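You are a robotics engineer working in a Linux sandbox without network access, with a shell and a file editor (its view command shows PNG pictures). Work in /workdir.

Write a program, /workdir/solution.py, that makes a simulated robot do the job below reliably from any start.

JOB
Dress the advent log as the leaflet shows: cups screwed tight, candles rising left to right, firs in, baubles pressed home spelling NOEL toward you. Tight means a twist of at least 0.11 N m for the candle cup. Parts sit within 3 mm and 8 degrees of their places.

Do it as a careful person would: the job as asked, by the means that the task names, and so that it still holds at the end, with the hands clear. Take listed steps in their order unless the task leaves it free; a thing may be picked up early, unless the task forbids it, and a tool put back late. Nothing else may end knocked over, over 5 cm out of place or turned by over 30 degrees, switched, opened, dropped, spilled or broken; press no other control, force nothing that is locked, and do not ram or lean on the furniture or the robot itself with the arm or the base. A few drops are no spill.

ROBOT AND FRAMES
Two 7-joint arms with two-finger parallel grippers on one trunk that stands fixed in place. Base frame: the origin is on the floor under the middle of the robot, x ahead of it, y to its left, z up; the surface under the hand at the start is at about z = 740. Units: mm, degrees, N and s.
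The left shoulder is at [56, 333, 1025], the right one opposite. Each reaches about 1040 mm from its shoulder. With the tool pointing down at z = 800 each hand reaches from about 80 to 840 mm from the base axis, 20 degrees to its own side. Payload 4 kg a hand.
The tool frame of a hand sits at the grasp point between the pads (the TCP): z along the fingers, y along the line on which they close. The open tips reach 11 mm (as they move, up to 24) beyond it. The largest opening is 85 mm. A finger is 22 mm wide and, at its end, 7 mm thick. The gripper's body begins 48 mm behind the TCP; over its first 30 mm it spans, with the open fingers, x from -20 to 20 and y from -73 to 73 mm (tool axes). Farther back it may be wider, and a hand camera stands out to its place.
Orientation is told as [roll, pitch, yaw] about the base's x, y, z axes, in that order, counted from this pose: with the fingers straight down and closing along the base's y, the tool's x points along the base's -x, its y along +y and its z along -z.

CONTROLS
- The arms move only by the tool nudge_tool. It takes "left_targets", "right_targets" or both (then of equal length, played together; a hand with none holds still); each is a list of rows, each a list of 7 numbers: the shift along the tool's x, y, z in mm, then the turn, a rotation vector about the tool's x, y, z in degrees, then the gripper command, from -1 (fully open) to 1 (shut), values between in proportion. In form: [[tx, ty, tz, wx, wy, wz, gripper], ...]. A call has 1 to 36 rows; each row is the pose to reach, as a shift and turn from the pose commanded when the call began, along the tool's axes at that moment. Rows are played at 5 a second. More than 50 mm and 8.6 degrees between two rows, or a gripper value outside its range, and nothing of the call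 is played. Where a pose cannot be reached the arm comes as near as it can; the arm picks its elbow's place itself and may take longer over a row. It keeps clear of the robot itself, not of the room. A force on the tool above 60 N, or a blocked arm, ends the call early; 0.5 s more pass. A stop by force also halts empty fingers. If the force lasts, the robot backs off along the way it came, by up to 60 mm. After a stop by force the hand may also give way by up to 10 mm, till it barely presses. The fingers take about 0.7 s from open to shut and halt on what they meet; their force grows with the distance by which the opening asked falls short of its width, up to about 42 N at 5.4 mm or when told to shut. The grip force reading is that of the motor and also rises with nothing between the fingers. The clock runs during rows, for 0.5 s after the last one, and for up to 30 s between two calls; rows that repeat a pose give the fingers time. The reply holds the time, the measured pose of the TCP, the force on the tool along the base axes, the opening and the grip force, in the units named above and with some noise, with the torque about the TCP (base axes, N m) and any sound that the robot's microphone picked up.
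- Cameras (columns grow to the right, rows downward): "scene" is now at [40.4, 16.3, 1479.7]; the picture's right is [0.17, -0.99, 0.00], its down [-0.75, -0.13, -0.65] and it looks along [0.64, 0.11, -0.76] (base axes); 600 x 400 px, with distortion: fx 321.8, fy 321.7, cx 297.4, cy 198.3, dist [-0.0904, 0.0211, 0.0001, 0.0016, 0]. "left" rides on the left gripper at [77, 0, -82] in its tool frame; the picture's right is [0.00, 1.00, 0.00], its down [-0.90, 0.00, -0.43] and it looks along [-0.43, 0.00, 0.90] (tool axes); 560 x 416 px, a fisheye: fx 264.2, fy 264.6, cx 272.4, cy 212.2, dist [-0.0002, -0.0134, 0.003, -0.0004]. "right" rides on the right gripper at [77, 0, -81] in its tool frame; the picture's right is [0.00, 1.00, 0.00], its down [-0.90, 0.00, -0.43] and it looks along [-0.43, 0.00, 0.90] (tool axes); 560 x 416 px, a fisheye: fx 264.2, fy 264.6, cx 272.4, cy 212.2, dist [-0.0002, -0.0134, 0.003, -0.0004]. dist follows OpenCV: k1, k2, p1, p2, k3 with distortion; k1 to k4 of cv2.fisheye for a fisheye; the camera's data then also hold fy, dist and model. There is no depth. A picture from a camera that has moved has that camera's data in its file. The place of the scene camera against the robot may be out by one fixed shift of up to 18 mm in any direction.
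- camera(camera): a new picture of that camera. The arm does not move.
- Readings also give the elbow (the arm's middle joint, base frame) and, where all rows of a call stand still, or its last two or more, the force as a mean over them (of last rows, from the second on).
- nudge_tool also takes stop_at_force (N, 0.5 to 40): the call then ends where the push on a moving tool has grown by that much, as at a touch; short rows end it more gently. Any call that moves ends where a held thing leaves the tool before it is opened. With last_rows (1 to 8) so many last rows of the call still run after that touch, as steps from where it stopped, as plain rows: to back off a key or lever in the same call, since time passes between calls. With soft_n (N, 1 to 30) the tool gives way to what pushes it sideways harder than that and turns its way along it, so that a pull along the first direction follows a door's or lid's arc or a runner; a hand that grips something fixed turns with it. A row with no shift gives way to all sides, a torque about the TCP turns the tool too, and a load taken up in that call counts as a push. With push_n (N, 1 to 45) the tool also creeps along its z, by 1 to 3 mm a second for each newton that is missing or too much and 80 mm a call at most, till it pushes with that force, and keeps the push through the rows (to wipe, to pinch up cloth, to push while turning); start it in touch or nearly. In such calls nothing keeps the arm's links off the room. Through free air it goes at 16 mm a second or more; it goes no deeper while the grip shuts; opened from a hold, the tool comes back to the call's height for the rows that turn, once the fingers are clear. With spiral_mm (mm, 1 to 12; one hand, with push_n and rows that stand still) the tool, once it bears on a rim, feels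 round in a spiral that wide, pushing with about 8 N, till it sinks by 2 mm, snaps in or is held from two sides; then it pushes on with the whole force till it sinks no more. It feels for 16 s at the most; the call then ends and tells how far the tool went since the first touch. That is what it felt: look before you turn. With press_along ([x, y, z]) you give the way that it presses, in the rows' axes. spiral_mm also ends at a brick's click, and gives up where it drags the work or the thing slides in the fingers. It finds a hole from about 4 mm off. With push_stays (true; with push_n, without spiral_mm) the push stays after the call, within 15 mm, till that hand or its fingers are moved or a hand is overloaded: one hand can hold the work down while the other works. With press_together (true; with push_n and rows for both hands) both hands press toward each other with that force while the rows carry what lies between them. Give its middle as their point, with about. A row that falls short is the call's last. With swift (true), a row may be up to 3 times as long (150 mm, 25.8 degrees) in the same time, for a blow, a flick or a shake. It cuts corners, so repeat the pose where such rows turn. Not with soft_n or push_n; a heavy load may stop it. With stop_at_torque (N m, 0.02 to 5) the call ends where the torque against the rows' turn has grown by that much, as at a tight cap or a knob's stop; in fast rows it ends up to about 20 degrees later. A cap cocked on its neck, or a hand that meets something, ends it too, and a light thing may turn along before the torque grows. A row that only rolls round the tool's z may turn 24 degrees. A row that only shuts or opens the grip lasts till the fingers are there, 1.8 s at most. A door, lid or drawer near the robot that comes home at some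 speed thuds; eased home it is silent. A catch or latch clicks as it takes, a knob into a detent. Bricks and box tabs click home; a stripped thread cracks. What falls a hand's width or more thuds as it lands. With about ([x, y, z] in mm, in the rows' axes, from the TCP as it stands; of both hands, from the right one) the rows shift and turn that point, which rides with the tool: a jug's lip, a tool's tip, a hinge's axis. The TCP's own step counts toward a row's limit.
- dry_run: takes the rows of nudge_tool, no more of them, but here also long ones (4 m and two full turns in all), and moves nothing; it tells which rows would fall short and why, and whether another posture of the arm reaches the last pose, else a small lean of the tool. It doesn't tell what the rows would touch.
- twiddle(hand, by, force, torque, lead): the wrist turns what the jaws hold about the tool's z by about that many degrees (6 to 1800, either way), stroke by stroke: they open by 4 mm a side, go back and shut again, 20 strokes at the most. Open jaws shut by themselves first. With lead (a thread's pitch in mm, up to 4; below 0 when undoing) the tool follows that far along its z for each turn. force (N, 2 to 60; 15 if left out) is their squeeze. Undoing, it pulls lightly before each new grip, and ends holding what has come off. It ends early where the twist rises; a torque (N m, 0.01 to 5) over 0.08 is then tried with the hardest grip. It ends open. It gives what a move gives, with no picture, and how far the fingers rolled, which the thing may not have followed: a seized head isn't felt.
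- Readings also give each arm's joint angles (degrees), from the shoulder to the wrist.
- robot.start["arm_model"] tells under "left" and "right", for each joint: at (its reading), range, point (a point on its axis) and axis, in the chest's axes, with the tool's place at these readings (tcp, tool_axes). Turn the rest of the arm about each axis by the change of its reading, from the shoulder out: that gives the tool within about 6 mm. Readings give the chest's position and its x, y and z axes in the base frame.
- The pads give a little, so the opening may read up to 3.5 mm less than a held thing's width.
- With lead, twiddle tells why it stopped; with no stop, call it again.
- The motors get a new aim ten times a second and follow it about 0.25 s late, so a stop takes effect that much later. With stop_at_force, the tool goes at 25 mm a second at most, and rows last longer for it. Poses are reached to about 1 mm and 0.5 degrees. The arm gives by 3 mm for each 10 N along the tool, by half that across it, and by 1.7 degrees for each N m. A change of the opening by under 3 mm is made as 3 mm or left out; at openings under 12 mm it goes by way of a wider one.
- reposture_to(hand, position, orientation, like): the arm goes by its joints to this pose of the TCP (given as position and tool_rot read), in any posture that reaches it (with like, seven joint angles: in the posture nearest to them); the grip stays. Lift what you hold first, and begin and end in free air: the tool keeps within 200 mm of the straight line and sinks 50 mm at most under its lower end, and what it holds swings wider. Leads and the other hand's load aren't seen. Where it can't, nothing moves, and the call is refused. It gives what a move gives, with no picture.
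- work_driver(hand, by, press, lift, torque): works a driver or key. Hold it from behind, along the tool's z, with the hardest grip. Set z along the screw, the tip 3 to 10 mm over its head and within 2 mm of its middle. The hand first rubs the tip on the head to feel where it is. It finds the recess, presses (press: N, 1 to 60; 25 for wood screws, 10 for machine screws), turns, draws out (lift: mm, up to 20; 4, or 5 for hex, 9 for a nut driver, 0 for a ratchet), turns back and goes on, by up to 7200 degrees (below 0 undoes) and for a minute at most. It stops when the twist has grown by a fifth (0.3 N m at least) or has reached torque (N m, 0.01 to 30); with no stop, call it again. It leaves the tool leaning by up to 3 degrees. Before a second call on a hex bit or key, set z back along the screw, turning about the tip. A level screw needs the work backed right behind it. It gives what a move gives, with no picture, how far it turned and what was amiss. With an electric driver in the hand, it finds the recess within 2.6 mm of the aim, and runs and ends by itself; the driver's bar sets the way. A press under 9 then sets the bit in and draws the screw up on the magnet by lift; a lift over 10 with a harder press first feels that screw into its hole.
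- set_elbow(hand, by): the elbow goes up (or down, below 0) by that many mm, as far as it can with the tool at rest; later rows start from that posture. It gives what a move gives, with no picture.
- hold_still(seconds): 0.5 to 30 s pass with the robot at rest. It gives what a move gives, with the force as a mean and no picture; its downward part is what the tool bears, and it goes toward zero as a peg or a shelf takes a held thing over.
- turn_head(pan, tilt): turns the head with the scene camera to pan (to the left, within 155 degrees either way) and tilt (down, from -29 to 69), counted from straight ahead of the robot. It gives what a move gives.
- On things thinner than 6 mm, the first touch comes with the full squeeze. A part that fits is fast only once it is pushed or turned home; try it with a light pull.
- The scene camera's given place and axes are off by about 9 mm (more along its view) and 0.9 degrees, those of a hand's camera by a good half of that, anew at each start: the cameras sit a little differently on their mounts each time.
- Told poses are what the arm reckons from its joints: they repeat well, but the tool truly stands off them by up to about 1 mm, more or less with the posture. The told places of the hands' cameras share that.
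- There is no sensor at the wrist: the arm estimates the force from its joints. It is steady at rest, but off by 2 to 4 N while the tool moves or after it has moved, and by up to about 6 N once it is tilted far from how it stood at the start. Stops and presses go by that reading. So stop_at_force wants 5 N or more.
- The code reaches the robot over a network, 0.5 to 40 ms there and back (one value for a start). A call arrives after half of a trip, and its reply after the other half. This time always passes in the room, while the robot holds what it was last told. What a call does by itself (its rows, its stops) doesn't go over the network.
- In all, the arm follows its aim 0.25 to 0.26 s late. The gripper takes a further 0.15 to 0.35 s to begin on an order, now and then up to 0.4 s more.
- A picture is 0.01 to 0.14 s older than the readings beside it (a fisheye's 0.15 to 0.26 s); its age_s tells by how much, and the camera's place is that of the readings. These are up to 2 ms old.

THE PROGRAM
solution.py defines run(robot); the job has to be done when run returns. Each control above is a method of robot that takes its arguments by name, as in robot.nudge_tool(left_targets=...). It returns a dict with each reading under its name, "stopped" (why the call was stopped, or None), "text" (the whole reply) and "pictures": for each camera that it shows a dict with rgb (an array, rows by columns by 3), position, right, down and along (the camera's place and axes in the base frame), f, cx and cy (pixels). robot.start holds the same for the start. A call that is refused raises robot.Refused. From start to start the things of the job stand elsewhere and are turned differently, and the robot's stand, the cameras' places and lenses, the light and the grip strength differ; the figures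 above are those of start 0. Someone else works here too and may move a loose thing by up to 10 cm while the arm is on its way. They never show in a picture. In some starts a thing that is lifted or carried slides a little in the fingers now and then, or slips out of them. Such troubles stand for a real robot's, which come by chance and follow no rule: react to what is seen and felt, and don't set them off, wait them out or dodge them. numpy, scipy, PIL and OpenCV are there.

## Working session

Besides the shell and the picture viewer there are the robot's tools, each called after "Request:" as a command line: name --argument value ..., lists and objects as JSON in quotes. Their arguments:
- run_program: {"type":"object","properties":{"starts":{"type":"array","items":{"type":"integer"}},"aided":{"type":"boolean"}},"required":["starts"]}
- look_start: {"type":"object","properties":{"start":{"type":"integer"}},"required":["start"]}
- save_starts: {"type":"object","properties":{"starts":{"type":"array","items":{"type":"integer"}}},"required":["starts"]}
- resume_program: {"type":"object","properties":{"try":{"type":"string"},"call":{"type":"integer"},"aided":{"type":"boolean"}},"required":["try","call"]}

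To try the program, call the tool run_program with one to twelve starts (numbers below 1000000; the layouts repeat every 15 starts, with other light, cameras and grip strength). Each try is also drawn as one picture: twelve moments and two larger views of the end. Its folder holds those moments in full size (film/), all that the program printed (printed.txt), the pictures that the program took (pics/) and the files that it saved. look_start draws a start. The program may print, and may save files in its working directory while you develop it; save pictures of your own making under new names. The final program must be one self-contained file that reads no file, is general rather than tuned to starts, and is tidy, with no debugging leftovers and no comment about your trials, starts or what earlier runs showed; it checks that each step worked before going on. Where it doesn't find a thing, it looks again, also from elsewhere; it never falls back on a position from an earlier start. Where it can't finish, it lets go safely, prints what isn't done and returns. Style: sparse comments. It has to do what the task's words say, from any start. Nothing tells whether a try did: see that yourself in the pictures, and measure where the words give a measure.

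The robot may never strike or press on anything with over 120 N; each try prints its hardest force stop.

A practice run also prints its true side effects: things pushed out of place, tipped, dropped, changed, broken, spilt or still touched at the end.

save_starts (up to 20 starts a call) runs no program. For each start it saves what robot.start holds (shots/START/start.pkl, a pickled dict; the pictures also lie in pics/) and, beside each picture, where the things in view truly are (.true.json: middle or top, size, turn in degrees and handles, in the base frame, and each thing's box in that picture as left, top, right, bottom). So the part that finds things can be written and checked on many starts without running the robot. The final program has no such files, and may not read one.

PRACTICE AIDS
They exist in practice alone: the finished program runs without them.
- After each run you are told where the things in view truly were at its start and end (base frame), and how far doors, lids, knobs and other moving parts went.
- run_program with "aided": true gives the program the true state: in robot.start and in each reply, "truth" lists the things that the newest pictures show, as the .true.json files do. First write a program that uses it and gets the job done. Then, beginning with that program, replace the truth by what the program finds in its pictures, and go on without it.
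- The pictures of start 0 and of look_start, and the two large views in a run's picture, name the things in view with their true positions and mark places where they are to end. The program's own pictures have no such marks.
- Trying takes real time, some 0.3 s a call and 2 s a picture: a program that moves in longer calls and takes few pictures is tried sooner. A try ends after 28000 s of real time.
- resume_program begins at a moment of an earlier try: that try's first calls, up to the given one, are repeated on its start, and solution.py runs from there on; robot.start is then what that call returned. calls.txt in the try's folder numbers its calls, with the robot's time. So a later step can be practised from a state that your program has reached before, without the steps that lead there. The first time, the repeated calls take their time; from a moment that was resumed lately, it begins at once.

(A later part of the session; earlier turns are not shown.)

```bash
cd /workdir/runs; cut -c1-190 011_start20/printed.txt | sed 's/the right tool went since the first touch/went/; s/the left tool went since the first touch/went/; s/|stopped in row [0-9]* ([a-z]* hand): it sank.*/ sank/; s/stopped: the twist.*/TIGHT/' | head -150
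```

```text
finding the log: the holes of the log were not seen well enough
[32 68s] mount left [4.29, 4.03, 8.24, 0.52, 0.29, 0.41] [703.  -82.1 -76.7] err [  1.    0.9 179.3]
finding the log: the holes of the log were not seen well enough
[61 131s] mount left [4.35, 4.19, 8.15, 0.59, 0.24, 0.42] [702.8 -82.3 -76.6] err [  0.8   0.7 179.4]
[73 160s] mount right [0.99, -4.41, -10.11, 0.08, -0.05, 0.03] [700.1 -85.3 -76. ] err [  -1.9   -2.3 -180. ]
[75 170s] == placing the log
[77 170s] survey [705.9 -80.4 -78.3] err [  3.9   2.6 177.7] can92* can62* can77* can107* fir* fir* N* O E L cup cup cup cup
[85 201s] take bauble L [488.3 120.6 769.5] -72 err [ 0.3 -1.2  0.2] tilt 62/62 yaw 108/108 m 0.91
[99 231s] take cup  [ 546.1 -296.6  767.5] 50 err [ 1.1 -3.6  0. ] tilt 0/0 yaw -90/-106 m 0.96
[113 259s] take cup  [ 552.6 -189.1  767.5] 50 err [ 1.6 -3.1  0. ] tilt 0/0 yaw -90/163 m 0.95
placing the log: the left fingers closed to 0 mm instead of 6 mm
[139 305s] survey [703.7 -83.7 -77.4] err [  1.7  -0.7 178.6] can92* can62* can77* can107* fir* fir* N* O E L cup cup cup cup
placing the log: the left fingers closed to 0 mm instead of 6 mm
[152 327s] survey [700.5 -84.2 103.8] err [-1.5 -1.2 -0.2] can92* can62* can77* can107* fir* fir* N* O E L cup cup cup cup
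[167 361s]     nudge_tool  [464.4 -79.8 810.7] stopped in row 14 (right hand): the held thing left the tool; the commanded pose is now the mea
[167 361s] slid 16 [array([1.8, 1.4, 0.3]), array([-0.5,  0.7,  1.1])] [5.2, 0.0]
[177 381s] survey [ 571.3 -109.3  150.7] err [-0.7 -0.3  0.7] can92* can62* can77* can107* fir* fir* N* O E L cup cup cup cup
[195 416s] slid 6 [array([0.7, 5.7, 0.4]), array([ 4.2, -3. ,  0. ])] [5.6, 5.6]
[205 436s] survey [ 529.3 -114.6  175.7] err [-1.7 -1.6 -0.3] can92* can62* can77* can107* fir* fir* N* O E L cup cup cup cup
[223 480s]     nudge_tool  [586.  -34.6 813. ] stopped in row 9 (left hand): the held thing left the tool; the commanded pose is now the measu
[223 480s] slid 16 [array([ 0.4, -0.8, -1.2]), array([-0.3,  0.7,  0.3])] [0.0, 5.6]
[235 508s] survey [ 516.1  -99.7 -157.1] err [-2.9 -1.7 -0.1] can92* can62* can77* can107* fir* fir* N* O E L cup cup cup cup
[252 552s]     nudge_tool  [570.9 -16.4 812.5] stopped in row 8 (left hand): the held thing left the tool; the commanded pose is now the measu
[252 552s] slid 12 [array([0.2, 0.7, 0. ]), array([-1.9, -0.3,  0. ])] [0.0, 5.6]
[264 581s] survey [ 528.8 -108.2 -135. ] err [-2.2 -1.2  0. ] can92* can62* can77* can107* fir* fir* N* O E L cup cup cup cup
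[281 625s]     nudge_tool  [518.6  28.  813.1] stopped in row 8 (left hand): the held thing left the tool; the commanded pose is now the measu
[281 625s] slid 9 [array([ 0.2, -0.4, -1.7]), array([-1.3, -0.6,  0.5])] [0.0, 5.6]
[293 654s] survey [ 508.4  -77.4 -112. ] err [-1.6 -0.4 -0. ] can92* can62* can77* can107* fir* fir* N* O E L cup cup cup cup
[310 696s] slid 6 [array([ 4.8,  1.8, -0.4]), array([-2.8, -1. , -0.2])] [5.6, 5.6]
placing the log: the log does not come to its place
[326 731s] survey [488.2 -79.9 -92.7] err [-1.8 -0.9  0.3] can92* can62* can77* can107* fir* fir* N* O E L cup cup cup cup
[326 731s] == looking at the log
[333 754s] mount left [5.11, 4.42, 8.43, 0.67, 0.12, 0.37] [489.8 -79.6 -92.8] err [-0.2 -0.6  0.2]
[343 783s] mount right [5.56, -3.43, -8.43, 0.08, -0.58, 0.12] [489.7 -80.  -92.6] err [-0.3 -1.   0.4]
[345 792s] == cup 1
[347 792s] survey [490.2 -79.6 -92.6] err [ 0.2 -0.6  0.4] can92* can62* can77* can107* fir* fir* N* O E L cup cup cup cup
[351 805s] take cup  [ 421.9 -326.8  767.5] -30 err [-0.1  0.2  0. ] tilt 0/0 yaw -90/60 m 0.97
[357 814s] hold err [-0.1 -1.  -0.6] tilt 0/0 yaw -90/60 gap 30.0
[361 819s] touch -0.3 [489.8 -80.3 -92.6] err [-0.2 -1.3  0.4]
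[361 819s] in -0.3 [0.1 0.3]
[362 886s]     twiddle  [525.   17.4 812.8] fingers rolled: 1020.0|strokes: 6
[363 911s]     twiddle  [524.5  17.6 812.7] fingers rolled: 72.0|strokes: 3|TIGHT
[365 914s] == cup 2
[368 918s] survey [490.2 -80.3 -92.7] err [ 0.2 -1.3  0.3] can92* can62* can77* can107* fir* fir* N* O E L cup cup cup
[372 932s] take cup  [ 428.5 -403.3  767.5] -30 err [-0.5 -0.3  0. ] tilt 0/0 yaw -90/157 m 0.97
[378 941s] hold err [ 0.6 -1.  -0.8] tilt 0/1 yaw -90/157 gap 29.6
[382 946s] touch -0.3 [490.  -80.7 -92.8] err [ 0.  -1.7  0.2]
[382 946s] in -0.3 [0.4 0.4]
[383 1013s]     twiddle  [521.7 -49.2 813.9] fingers rolled: 1030.0|strokes: 6
[384 1038s]     twiddle  [522.  -48.8 814.2] fingers rolled: 48.0|strokes: 2|TIGHT
[386 1041s] == cup 3
[390 1048s] survey [490.4 -79.8 -92.7] err [ 0.4 -0.8  0.3] can92* can62* can77* can107* fir* fir* N* O E L cup cup
[394 1061s] take cup  [ 493.3 -347.4  767.5] -30 err [-0.7 -0.4  0. ] tilt 0/0 yaw -90/-105 m 0.97
[402 1072s] hold err [ 0.6 -0.9 -0.3] tilt 0/0 yaw -90/-105 gap 29.6
[404 1075s] touch 0.1 [490.  -79.8 -92.8] err [-0.  -0.8  0.2]
[404 1075s] in 0.1 [ 0.3 -0.3]
[405 1141s]     twiddle  [ 518.6 -114.7  814. ] fingers rolled: 1030.0|strokes: 6
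[406 1165s]     twiddle  [ 518.4 -114.8  814.3] fingers rolled: 32.0|strokes: 2|TIGHT
[408 1168s] == cup 4
[412 1176s] survey [490.7 -79.8 -92.7] err [ 0.7 -0.8  0.3] can92* can62* can77* can107* fir* fir* N* O E L cup
[416 1190s] take cup  [ 605.4 -354.   767.5] -30 err [-0.6 -1.   0. ] tilt 0/0 yaw -90/-103 m 0.97
[422 1198s] hold err [-0.3 -0.7  0.5] tilt 0/1 yaw -90/-103 gap 29.6
[426 1203s] touch 0.2 [489.6 -79.7 -92.7] err [-0.4 -0.7  0.3]
[426 1203s] in 0.2 [ 0.3 -0.4]
[427 1269s]     twiddle  [ 515.8 -180.4  816.1] fingers rolled: 1030.0|strokes: 6
[428 1292s]     twiddle  [ 515.4 -180.5  816.4] fingers rolled: 43.0|strokes: 3|TIGHT
[430 1295s] == candle 4
[433 1300s] survey [490.3 -79.9 -92.7] err [ 0.3 -0.9  0.3] can92* can62* can77* can107* fir* fir* N* O E L
[438 1315s] read 4 0.67 err [ 0.3 -0.4 -0.5] tilt 0/0 yaw -78/-80
[439 1316s] take candle  [ 770.3 -390.4  836. ] 12 err [ 0.3 -0.4 -0.5] tilt 0/0 yaw -78/-80 m 0.96
[445 1324s] hold err [ 0.6 -1.1  0.6] tilt 0/1 yaw -92/-94 gap 22.0
[449 1330s] touch 0.2 [490.3 -80.2 -92.7] err [ 0.3 -1.2  0.3]
[449 1330s] in 0.2 [-0.1  0.3]
[451 1333s] == candle 3
[456 1344s] survey [490.5 -79.6 -92.7] err [ 0.5 -0.6  0.3] can92* can62* can77* fir* fir* N* O E L
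[461 1359s] read 3 0.45 err [ 0. -1.  0.] tilt 0/0 yaw -79/-80
[462 1360s] take candle  [ 696. -339.  821.] 11 err [ 0. -1.  0.] tilt 0/0 yaw -79/-80 m 0.96
[470 1371s] hold err [ 0.7 -1.  -0.2] tilt 0/0 yaw -93/-93 gap 22.0
[473 1376s] touch 0.3 [490.  -80.2 -92.7] err [ 0.  -1.2  0.3]
[473 1376s] in 0.3 [0.4 0.7]
[475 1379s] == candle 2
[480 1390s] survey [490.7 -79.5 -92.7] err [ 0.7 -0.5  0.3] can62* can77* fir* fir* N* O E L
[485 1404s] read 2 0.43 err [-0.1 -0.7 -0.5] tilt 0/0 yaw -80/-80
[486 1405s] take candle  [ 758.9 -327.7  806. ] 10 err [-0.1 -0.7 -0.5] tilt 0/0 yaw -80/-80 m 0.96
[493 1416s] hold err [ 0.1 -0.4  0.3] tilt 0/0 yaw -93/-93 gap 22.0
[496 1420s] touch 0.5 [490.2 -80.4 -92.7] err [ 0.2 -1.4  0.3]
[496 1420s] in 0.5 [ 0. -0.]
[498 1424s] == candle 1
[503 1434s] survey [490.7 -79.8 -92.7] err [ 0.7 -0.8  0.3] can62* fir* fir* N* O E L
[508 1449s] read 1 0.51 err [-0.2 -1.   0. ] tilt 0/0 yaw -81/-80
[509 1450s] take candle  [ 706.8 -402.   791. ] 9 err [-0.2 -1.   0. ] tilt 0/0 yaw -81/-80 m 0.95
[517 1462s] hold err [ 0.2 -0.7  0.5] tilt 0/0 yaw -92/-91 gap 22.0
[521 1467s] touch 0.3 [489.9 -80.4 -92.6] err [-0.1 -1.4  0.4]
[521 1467s] in 0.3 [0.4 0.5]
[523 1470s] == fir 2
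[528 1481s] survey [490.5 -80.  -92.7] err [ 0.5 -1.   0.3] fir* fir* N* O E L
fir 2: the pick rack is not where it was
[538 1509s] survey [490.6 -80.1 -92.7] err [ 0.6 -1.1  0.3] fir* fir* N* O E L
fir 2: the pick rack is not where it was
[547 1536s] survey [490.5 -80.1 -92.7] err [ 0.5 -1.1  0.3] fir* fir* N* O E L
fir 2: the pick rack is not where it was
[556 1562s] survey [490.4 -80.2 -92.7] err [ 0.4 -1.2  0.3] fir* fir* N* O E L
fir 2: the pick rack is not where it was
[565 1588s] survey [490.5 -80.  -92.7] err [ 0.5 -1.   0.3] fir* fir* N* O E L
fir 2: the pick rack is not where it was
[570 1604s] == fir 1
[574 1615s] survey [490.5 -80.1 -92.7] err [ 0.5 -1.1  0.3] fir* fir* N* O E L
fir 1: the pick rack is not where it was
[584 1642s] survey [490.5 -80.1 -92.8] err [ 0.5 -1.1  0.2] fir* fir* N* O E L
fir 1: the pick rack is not where it was
[593 1670s] survey [490.5 -80.  -92.8] err [ 0.5 -1.   0.2] fir* fir* N* O E L
fir 1: the pick rack is not where it was
[602 1696s] survey [490.5 -80.1 -92.7] err [ 0.5 -1.1  0.3] fir* fir* N* O E L
fir 1: the pick rack is not where it was
[611 1723s] survey [490.4 -80.2 -92.7] err [ 0.4 -1.2  0.3] fir* fir* N* O E L
fir 1: the pick rack is not where it was
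[616 1739s] == bauble N
[620 1750s] survey [490.5 -80.2 -92.7] err [ 0.5 -1.2  0.3] fir* fir* N* O E L
[623 1763s] read N 0.70 err [-0.2 -0.8  0.5] tilt 0/0 yaw -90/-91
[624 1764s] take bauble N [666.2 176.2 797. ] 0 err [-0.2 -0.8  0.5] tilt 0/0 yaw -90/-91 m 0.00
[630 1773s] hold err [ 0.2 -0.1  0.4] tilt 0/0 yaw -93/-94 gap 44.8
[632 1777s] touch 1.1 [490.  -79.7 -92.8] err [ 0.  -0.7  0.2]
[633 1779s]     nudge_tool 20 [462.1  20.8 822.2] heard: snap
[633 1779s] in 0.1 [0.4 0. ]
[635 1782s] == bauble O
[640 1794s] survey [490.4 -80.5 -92.7] err [ 0.4 -1.5  0.3] fir* fir* O E L
[648 1821s] take bauble O [473.7 298.2 768.6] -86 err [ 0.7 -0.8  0.1] tilt 61/62 yaw 95/94 m 0.97
[655 1835s] hold err [0.2 0.3 0.1] tilt 0/1 yaw -89/-89 gap 44.8
[659 1840s] touch 0.6 [669.3 211.5 -90.8] err [ 0.3 -0.5  0.2]
[660 1842s] in 0.3 [0.9 0.1]
[664 1850s] read O 0.57 err [0.7 0.4 0.5] tilt 0/0 yaw -89/-89
[665 1851s] take bauble O [593.1 247.7 797. ] -7 err [0.7 0.4 0.5] tilt 0/0 yaw -89/-89 m 0.97
[671 1861s] hold err [ 0.8 -0.  -0.4] tilt 0/1 yaw -93/-93 gap 44.8
[675 1866s] touch 13.5 [490.3 -79.7 -92.7] err [ 0.3 -0.7  0.3]
[676 1868s]     nudge_tool 10 [459.4 -45.1 822.2] went: [-1.0, -0.5, -0.9]|heard: snap sank
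[677 1870s] in -0.2 [ 0.7 -0.1]
[679 1874s] == bauble E
[684 1885s] survey [490.6 -80.6 -92.8] err [ 0.6 -1.6  0.2] fir* fir* E L
[691 1896s] take bauble E [619.6 310.1 769.5] -79 err [ 0.8 -1.2 -0.3] tilt 91/91 yaw -49/123 m 0.71
[705 1926s] take bauble E [483.1 330.9 768.6] 93 err [ 0.8 -0.1  0.2] tilt 60/62 yaw -86/-104 m 0.85
[713 1938s] hold err [ 0.1  3.  -3.9] tilt 0/0 yaw -89/-99 gap 44.4
[715 1941s] touch 9.6 [669.2 210.9 -90.8] err [ 0.2 -1.1  0.2]
[716 1958s]     nudge_tool 10 [592.6 243.5 803.1] went: [-2.0, 0.3, -2.9]
[717 1960s] in 6.5 [-1.5  0.4]
bauble E: the bauble E is no longer where it was seen
[728 1981s] survey [490.5 -80.1 -92.7] err [ 0.5 -1.1  0.3] fir* fir* E L
[735 1992s] take bauble E [604.1 356.8 769.4] -90 err [ 0.  -1.6 -0.6] tilt 74/76 yaw 90/-140 m 0.93
[753 2029s] take bauble E [484.2 342.3 768.6] 91 err [0.5 0.2 0.1] tilt 61/62 yaw -89/58 m 0.89
[761 2040s] hold err [-0.1  0.5  0.2] tilt 0/2 yaw -91/73 gap 44.8
[763 2044s] touch 0.5 [670.8 210.  -90.5] err [-0.2  0.  -0.5]
```

View /workdir/runs/011_start20/film.png

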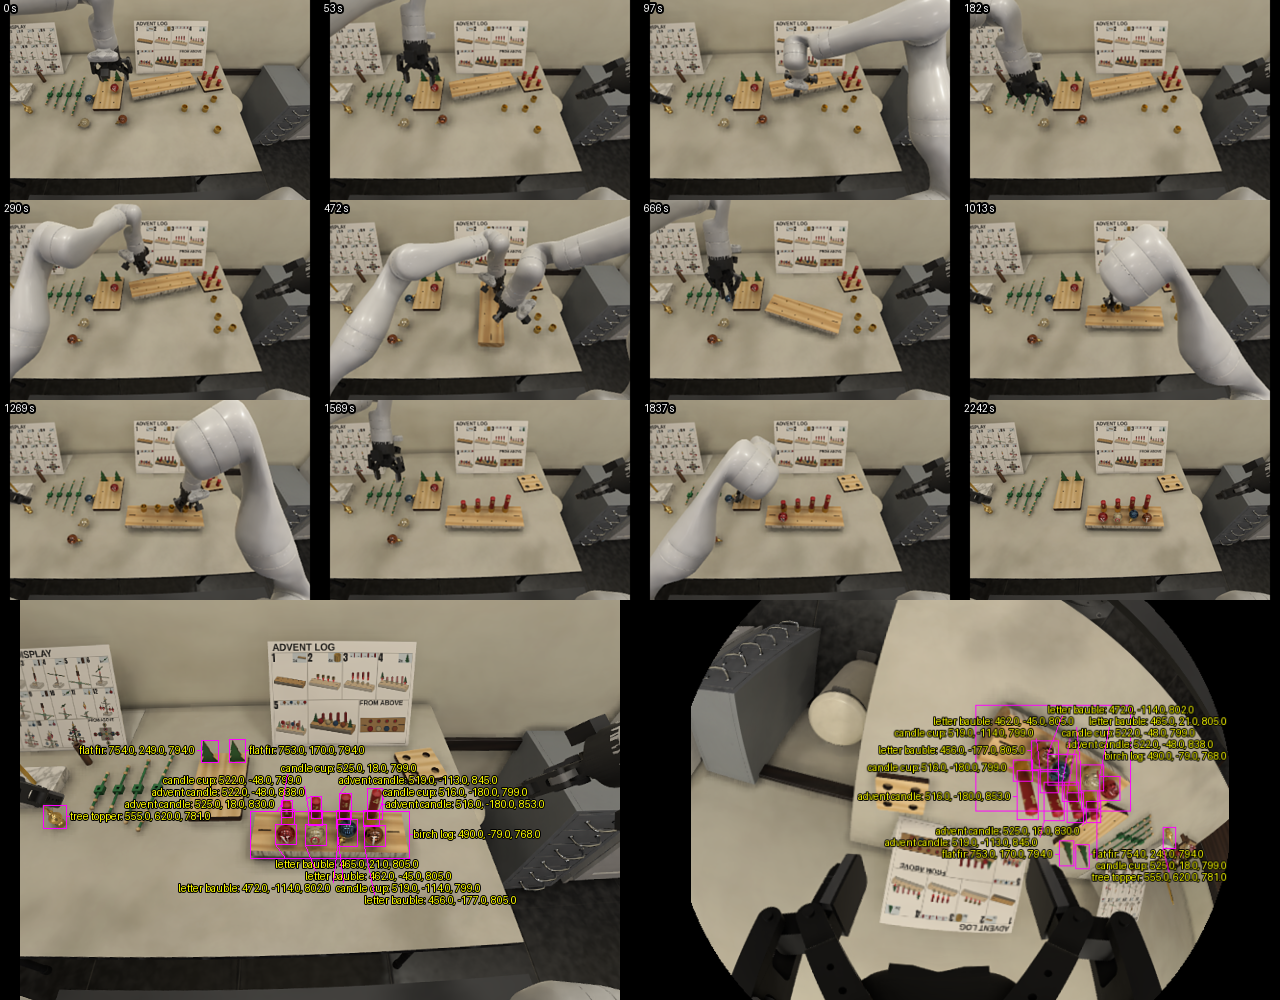

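```bash
cd /workdir/dev; wc -l p*_*.py dbg.py; cat p1_geo.py p2_arm.py p3_view.py
```

```text
   87 p1_geo.py
  171 p2_arm.py
  124 p3_view.py
  138 p4_boards.py
  320 p5_things.py
  256 p6_table.py
  145 p7_hand.py
  447 p8_job.py
   54 dbg.py
 1742 total
"""Dresses the advent log: cups, candles, firs and baubles, in the order of the leaflet.

Units are mm, degrees and N. Poses are a point and a rotation matrix in the base frame.
"""
import heapq
import itertools

import cv2
import numpy as np
from scipy import ndimage
from scipy.optimize import least_squares
from scipy.spatial.transform import Rotation

UP = np.array([0.0, 0.0, 1.0])
DOWNWARD = np.diag([-1.0, 1.0, -1.0])


class Trouble(Exception):
    """A step did not work out."""


# ---------------------------------------------------------------- geometry

def vec(*values):
    return np.array(values, float)


def norm(v):
    return np.linalg.norm(v, axis=-1)


def unit(v):
    v = np.asarray(v, float)
    return v / np.maximum(norm(v), 1e-9)[..., None]


def wrap(angle):
    return (angle + 180.0) % 360.0 - 180.0


def heading(angle):
    a = np.radians(angle)
    return np.stack([np.cos(a), np.sin(a), np.zeros_like(a)], -1)


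def azimuth(v):
    return np.degrees(np.arctan2(v[..., 1], v[..., 0]))


def angle_between(a, b):
    return np.degrees(np.arccos(np.clip(np.sum(unit(a) * unit(b), -1), -1, 1)))


def signed_angle(a, b, axis):
    return np.degrees(np.arctan2(np.cross(a, b) @ axis, a @ b - (a @ axis) * (b @ axis)))


def turn(rotvec):
    return Rotation.from_rotvec(rotvec, degrees=True).as_matrix()


def rotvec_of(R):
    return Rotation.from_matrix(R).as_rotvec(degrees=True)


def turn_onto(a, b):
    """The shortest turn that takes direction a to direction b."""
    return turn(unit(np.cross(a, b)) * angle_between(a, b))


def tool(yaw, lean=0.0, roll=0.0):
    """Fingers down; a positive lean brings the wrist over to the camera's side."""
    return turn([0, 0, yaw]) @ turn([0, -lean, 0]) @ turn([roll, 0, 0]) @ DOWNWARD


def yaw_of(R):
    return wrap(azimuth(R[:, 1]) - 90.0)


def at_height(p, z):
    return vec(p[0], p[1], z)


def across(axis):
    """Two unit vectors square to an axis."""
    a = unit(np.cross(axis, UP if abs(axis[2]) < 0.9 else vec(1, 0, 0)))
    return a, np.cross(axis, a)


# ---------------------------------------------------------------- arms

MAX_GAP = 85.0
UPPER_ARM, FOREARM, WRIST = 420.8, 314.3, 309.5
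STRETCH = 722.0


def tip_reach(gap):
    """How far the fingertips stand beyond the TCP."""
    return float(np.interp(gap, [0, 22, 30, 45, 60, 71, 85], [24, 24, 23.5, 21.7, 18.8, 15.8, 11]))


class Arm:
    def __init__(self, link, name):
        self.link, self.name = link, name
        self.side = 1.0 if name == 'left' else -1.0
        joints = np.array(link.state['arm_model'][name]['point']) @ np.array(link.state['chest axes'])
        self.shoulder = at_height(joints[0], joints[1][2]) + link.state['chest position']
        self.aim = self.pose()
        self.opening = MAX_GAP

    def read(self, key):
        return np.array(self.link.state[f'{self.name}_{key}'], float)

    def pose(self):
        R = Rotation.from_euler('xyz', self.read('tool_rot'), degrees=True).as_matrix() @ DOWNWARD
        return self.read('position'), R

    @property
    def gap(self):
        return float(self.read('finger_gap'))

    def stretch(self, p, R):
        return norm(p - WRIST * R[:, 2] - self.shoulder)

    def posture(self, p, R):
        """Elbow-up joint angles for a pose, well within their limits; None if there are none."""
        span = p - WRIST * R[:, 2] - self.shoulder
        length, along = norm(span), unit(span)
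        if not 270 < length < STRETCH + 9:
            return None
        ahead = (UPPER_ARM ** 2 - FOREARM ** 2 + length ** 2) / (2 * length)
        left = unit(np.cross(UP, along))
        for swivel in np.radians([35, 55, 15, -5, -25]):
            out = np.cos(swivel) * np.cross(along, left) + np.sin(swivel) * self.side * left
            upper = unit(ahead * along + np.sqrt(UPPER_ARM ** 2 - ahead ** 2) * out)
            fore = unit(span - UPPER_ARM * upper)
            hinges = np.cross(UP, upper), np.cross(upper, fore), np.cross(fore, R[:, 2])
            q = vec(-self.side * azimuth(upper), angle_between(UP, upper),
                    self.side * signed_angle(hinges[0], hinges[1], upper), angle_between(upper, fore),
                    self.side * signed_angle(hinges[1], hinges[2], fore), angle_between(fore, R[:, 2]),
                    self.side * signed_angle(hinges[2], -R[:, 1], R[:, 2]))
            if abs(q[4]) < 125 and 10 < q[5] < 113 and abs(q[6]) < 170:
                return q
        return None

    def reaches(self, p, R):
        return self.posture(p, R) is not None

    def rows(self, poses, step, spin_step):
        """Rows of shift and turn that run through the poses."""
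        p0, R0 = self.aim
        grip = float(np.clip(1 - 2 * self.opening / MAX_GAP, -1, 1))
        rows, (a, A) = [], self.aim
        for b, B in poses:
            w = rotvec_of(A.T @ B)
            count = int(max(1, np.ceil(norm(b - a) / step), np.ceil(norm(w) / spin_step)))
            for share in np.arange(1, count + 1) / count:
                rows.append((a + share * (b - a), A @ turn(share * w)))
            a, A = b, B
        return rows, grip

    def play(self, poses, step=45.0, spin_step=8.2, rest=1, **options):
        """Runs through the poses; True if nothing stopped the arm."""
        rows, grip = self.rows(poses, step, spin_step)
        rows += [rows[-1]] * rest
        while rows:
            p0, R0 = self.aim
            count = next((i for i, (_, R) in enumerate(rows[:36]) if norm(rotvec_of(R0.T @ R)) > 170), 36)
            part, rows = rows[:count], rows[count:]
            targets = [[*map(float, R0.T @ (p - p0)), *map(float, rotvec_of(R0.T @ R)), grip] for p, R in part]
            reply = self.link.call('nudge_tool', **{f'{self.name}_targets': targets}, **options)
            if reply['stopped'] or 'push_n' in options:
                self.aim = self.pose()
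                return not reply['stopped']
            self.aim = part[-1]
        (p, R), (here, facing) = self.aim, self.pose()
        share = 1.0 if self.off(p, R) > 4 else 0.25
        self.aim = p + share * (here - p), R @ turn(share * rotvec_of(R.T @ facing))
        return True

    def off(self, p, R):
        here, facing = self.pose()
        return max(norm(here - p), 2 * norm(rotvec_of(facing.T @ R)))

    def move(self, p, R=None, **options):
        return self.play([(np.array(p, float), self.aim[1] if R is None else R)], **options)

    def shift(self, by, **options):
        return self.move(self.aim[0] + by, **options)

    def settle(self, p, R, within=1.2):
        """Takes out what is left of the distance to a pose."""
        for _ in range(2):
            here, facing = self.pose()
            if self.off(p, R) < within:
                break
            self.move(self.aim[0] + p - here, R @ facing.T @ self.aim[1])

    def open_to(self, gap):
        self.opening = gap
        self.play([self.aim], rest=1 + int(abs(self.gap - gap) > 25))

    def travel(self, p, R, height, rest=2):
        """Goes up to the height, across, and down to the pose, turning the wrist the way that it can."""
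        q = self.posture(p, R)
        if q is None:
            raise Trouble(f'the {self.name} arm cannot reach {np.round(p)}')
        a, A = self.aim
        now = self.read('joint angles')
        spin = wrap(yaw_of(R) - yaw_of(A))
        swing = wrap(azimuth(p - self.shoulder) - azimuth(a - self.shoulder))
        spin += 360 * round((swing - spin - self.side * (q[6] - now[6])) / 360)
        tilt = rotvec_of(A.T @ turn([0, 0, -spin]) @ R)
        start, end = at_height(a, max(a[2], height)), at_height(p, max(p[2], height))
        count = int(max(1, np.ceil(norm(end - start) / 44), np.ceil((abs(spin) + norm(tilt)) / 8)))
        poses = []
        for share in np.arange(count + 1) / count:
            facing = turn([0, 0, share * spin]) @ A @ turn(share * tilt)
            poses.append((self.within_reach(start + share * (end - start), facing), facing))
        if not self.play(poses[int(norm(start - a) < 1):] + [(p, R)], rest=rest):
            raise Trouble(f'the {self.name} arm was stopped: {self.link.state["stopped"]}')
        if self.off(p, R) > 6:
            self.reposture(self.within_reach(at_height(p, max(p[2], height + 70)), R), R)
            self.move(p, R, rest=rest)
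        self.settle(p, R, 2.5)
        if self.off(p, R) > 6:
            raise Trouble(f'the {self.name} arm fell short of {np.round(p)}')

    def within_reach(self, p, R):
        inward = unit(at_height(self.shoulder - p, 0))
        while self.stretch(p, R) > STRETCH + 6 and norm((self.shoulder - p)[:2]) > 300:
            p = p + 3 * inward
        return p

    def reposture(self, p, R):
        here, facing = self.aim
        if here[2] < p[2] - 20:
            self.move(self.within_reach(at_height(here, p[2]), facing))
        q = self.posture(p, R)
        angles = Rotation.from_matrix(R @ DOWNWARD).as_euler('xyz', degrees=True)
        options = {} if q is None else {'like': q.tolist()}
        self.link.call('reposture_to', hand=self.name, position=p.tolist(), orientation=angles.tolist(), **options)
        self.aim = self.pose()


class Link:
    """The robot and its newest readings."""

    def __init__(self, robot):
        self.robot, self.state = robot, dict(robot.start)

    def call(self, control, **arguments):
        try:
            reply = getattr(self.robot, control)(**arguments)
        except self.robot.Refused as refusal:
            raise Trouble(f'{control} was refused: {refusal}')
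        self.state.update(reply)
        return reply


# ---------------------------------------------------------------- pictures

TABLE = 740.0

# Bounds on log red/green, log green/blue and log brightness.
TINTS = {
    'table': ((-0.06, 0.06), (-0.1, 0.085), (-0.8, None)),
    'wood': ((0.065, 0.32), (0.13, 0.52), (-0.8, None)),
    'brass': ((0.08, 0.62), (0.43, None), (-2.2, None)),
    'red': ((0.36, None), (None, 0.27), (-2.6, None)),
    'green': ((None, -0.14), (0.1, None), (-2.2, None)),
    'blue': ((None, -0.16), (None, -0.12), (-2.6, None)),
    'copper': ((0.33, 0.85), (0.18, 0.62), (-2.2, -0.4)),
    'champagne': ((0.02, 0.095), (0.085, 0.25), (-0.9, None)),
}


class View:
    """A picture with its camera; colours are taken relative to the bare table's."""

    def __init__(self, picture, mount=(0, 0, 0, 0, 0, 0)):
        self.picture = picture
        self.told = np.array([picture['right'], picture['down'], picture['along']], float)
        self.focal = vec(picture['f'], picture['fy'])
        self.middle = vec(picture['cx'], picture['cy'])
        self.remount(mount)
        rgb = np.asarray(picture['rgb'], np.float32) + 6
        self.size = rgb.shape[1::-1]
        self.pixels = np.dstack(np.meshgrid(*map(np.arange, self.size))).astype(float)
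        spots, colours = self.on_level(self.pixels[::4, ::4], TABLE), rgb[::4, ::4]
        bare = (spots[..., 0] > 300) & (spots[..., 0] < 850) & (abs(spots[..., 1] - 100) < 550)
        bare &= (colours.min(-1) > 70) & (colours[..., 0] < 1.6 * colours[..., 2])
        self.white = np.median(colours[bare], 0) if bare.sum() > 200 else vec(180, 166, 140)
        self.logs = np.log(rgb / self.white).astype(np.float32)
        smooth = cv2.GaussianBlur(self.logs, (0, 0), 0.7)
        self.light = self.logs.mean(-1)
        self.warm = smooth[..., 0] - smooth[..., 1]
        self.yellow = smooth[..., 1] - smooth[..., 2]
        self.tints = {}

    def remount(self, mount):
        """Corrects the told place of the camera by a shift and a turn in its own axes."""
        self.origin = self.picture['position'] + np.asarray(mount[:3], float) @ self.told
        self.axes = turn(mount[3:]).T @ self.told

    def project(self, points):
        local = (np.asarray(points, float) - self.origin) @ self.axes.T
        radius = norm(local[..., :2]) + 1e-9
        angle = np.arctan2(radius, local[..., 2])
        return local[..., :2] * (angle * self.bend(angle) / radius)[..., None] * self.focal + self.middle

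    def bend(self, angle):
        return 1 + angle ** 2 * np.polyval(self.picture['dist'][::-1], angle ** 2)

    def rays(self, pixels):
        flat = (np.asarray(pixels, float) - self.middle) / self.focal
        angle = radius = norm(flat) + 1e-9
        for _ in range(4):
            angle = radius / self.bend(angle)
        local = np.concatenate([flat * (np.sin(angle) / radius)[..., None], np.cos(angle)[..., None]], -1)
        return local @ self.axes

    def on_level(self, pixels, z):
        rays = self.rays(pixels)
        return self.origin + rays * ((z - self.origin[2]) / np.minimum(rays[..., 2], -1e-3))[..., None]

    def sample(self, image, pixels):
        pixels = np.asarray(pixels, np.float32)
        flat = pixels.reshape(-1, 2)
        flat = np.pad(flat, ((0, -len(flat) % 512), (0, 0))).reshape(-1, 512, 2)
        values = cv2.remap(image.astype(np.float32, copy=False), flat, None, cv2.INTER_LINEAR)
        return values.reshape(-1, *image.shape[2:])[:pixels[..., 0].size].reshape(pixels.shape[:-1] + image.shape[2:])

    def at(self, image, points):
        return self.sample(image, self.project(points))

    def unobstructed(self):
        """The pixels inside the lens's circle that the open fingers leave free."""
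        u, v = (self.pixels - self.middle).transpose(2, 0, 1)
        return (np.hypot(u, v) < 272) & ((v < 32) | ((abs(u) < 58) & (v < 160)))

    def draw(self, solids, low=(0, 0), shape=None, zoom=1):
        """The share of each pixel that convex solids cover."""
        shape = shape or self.size[::-1]
        canvas = np.zeros(np.multiply(shape, zoom), np.uint8)
        for solid in solids:
            corners = ((self.project(solid) - low + 0.5) * zoom - 0.5) * 16
            cv2.fillConvexPoly(canvas, cv2.convexHull(np.round(corners).astype(np.int32)), 255, cv2.LINE_8, 4)
        return cv2.resize(canvas, shape[::-1], interpolation=cv2.INTER_AREA).astype(np.float32) / 255

    def without(self, solids, margin=5):
        return 1 - cv2.dilate(self.draw(solids), np.ones((margin, margin)))

    def tint(self, name):
        """How much each pixel looks like a material, from 0 to 1."""
        if name not in self.tints:
            share = 1.0
            for image, (low, high) in zip((self.warm, self.yellow, self.light), TINTS[name]):
                if low is not None:
                    share = share * np.clip(0.5 + (image - low) / (0.03 + 0.4 * abs(low)), 0, 1)
                if high is not None:
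                    share = share * np.clip(0.5 + (high - image) / (0.03 + 0.4 * abs(high)), 0, 1)
            self.tints[name] = share.astype(np.float32)
        return self.tints[name]

    def marks(self):
        """Pixels at the middles of dark spots in wood."""
        if 'marks' not in self.tints:
            bright = np.exp(self.light)
            around = cv2.morphologyEx(bright, cv2.MORPH_CLOSE, np.ones((17, 17), np.uint8))
            depth = 1 - bright / around
            labels, _ = ndimage.label((depth > 0.42) & (around > 0.45))
            spots = []
            for i, box in enumerate(ndimage.find_objects(labels), 1):
                box = tuple(slice(max(s.start - 5, 0), s.stop + 5) for s in box)
                reach = ndimage.distance_transform_edt(labels[box] != i)
                ring = (reach > 2.5) & (reach < 4.5)
                if self.tint('wood')[box][ring].mean() > 0.8 and depth[box][ring].max() < 0.36:
                    weight = np.maximum(depth[box] - 0.2, 0) * (reach < 2.5)
                    spots.append(np.average(self.pixels[box].reshape(-1, 2), 0, weight.ravel()))
            self.tints['marks'] = np.reshape(spots, (-1, 2))
        return self.tints['marks']
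```

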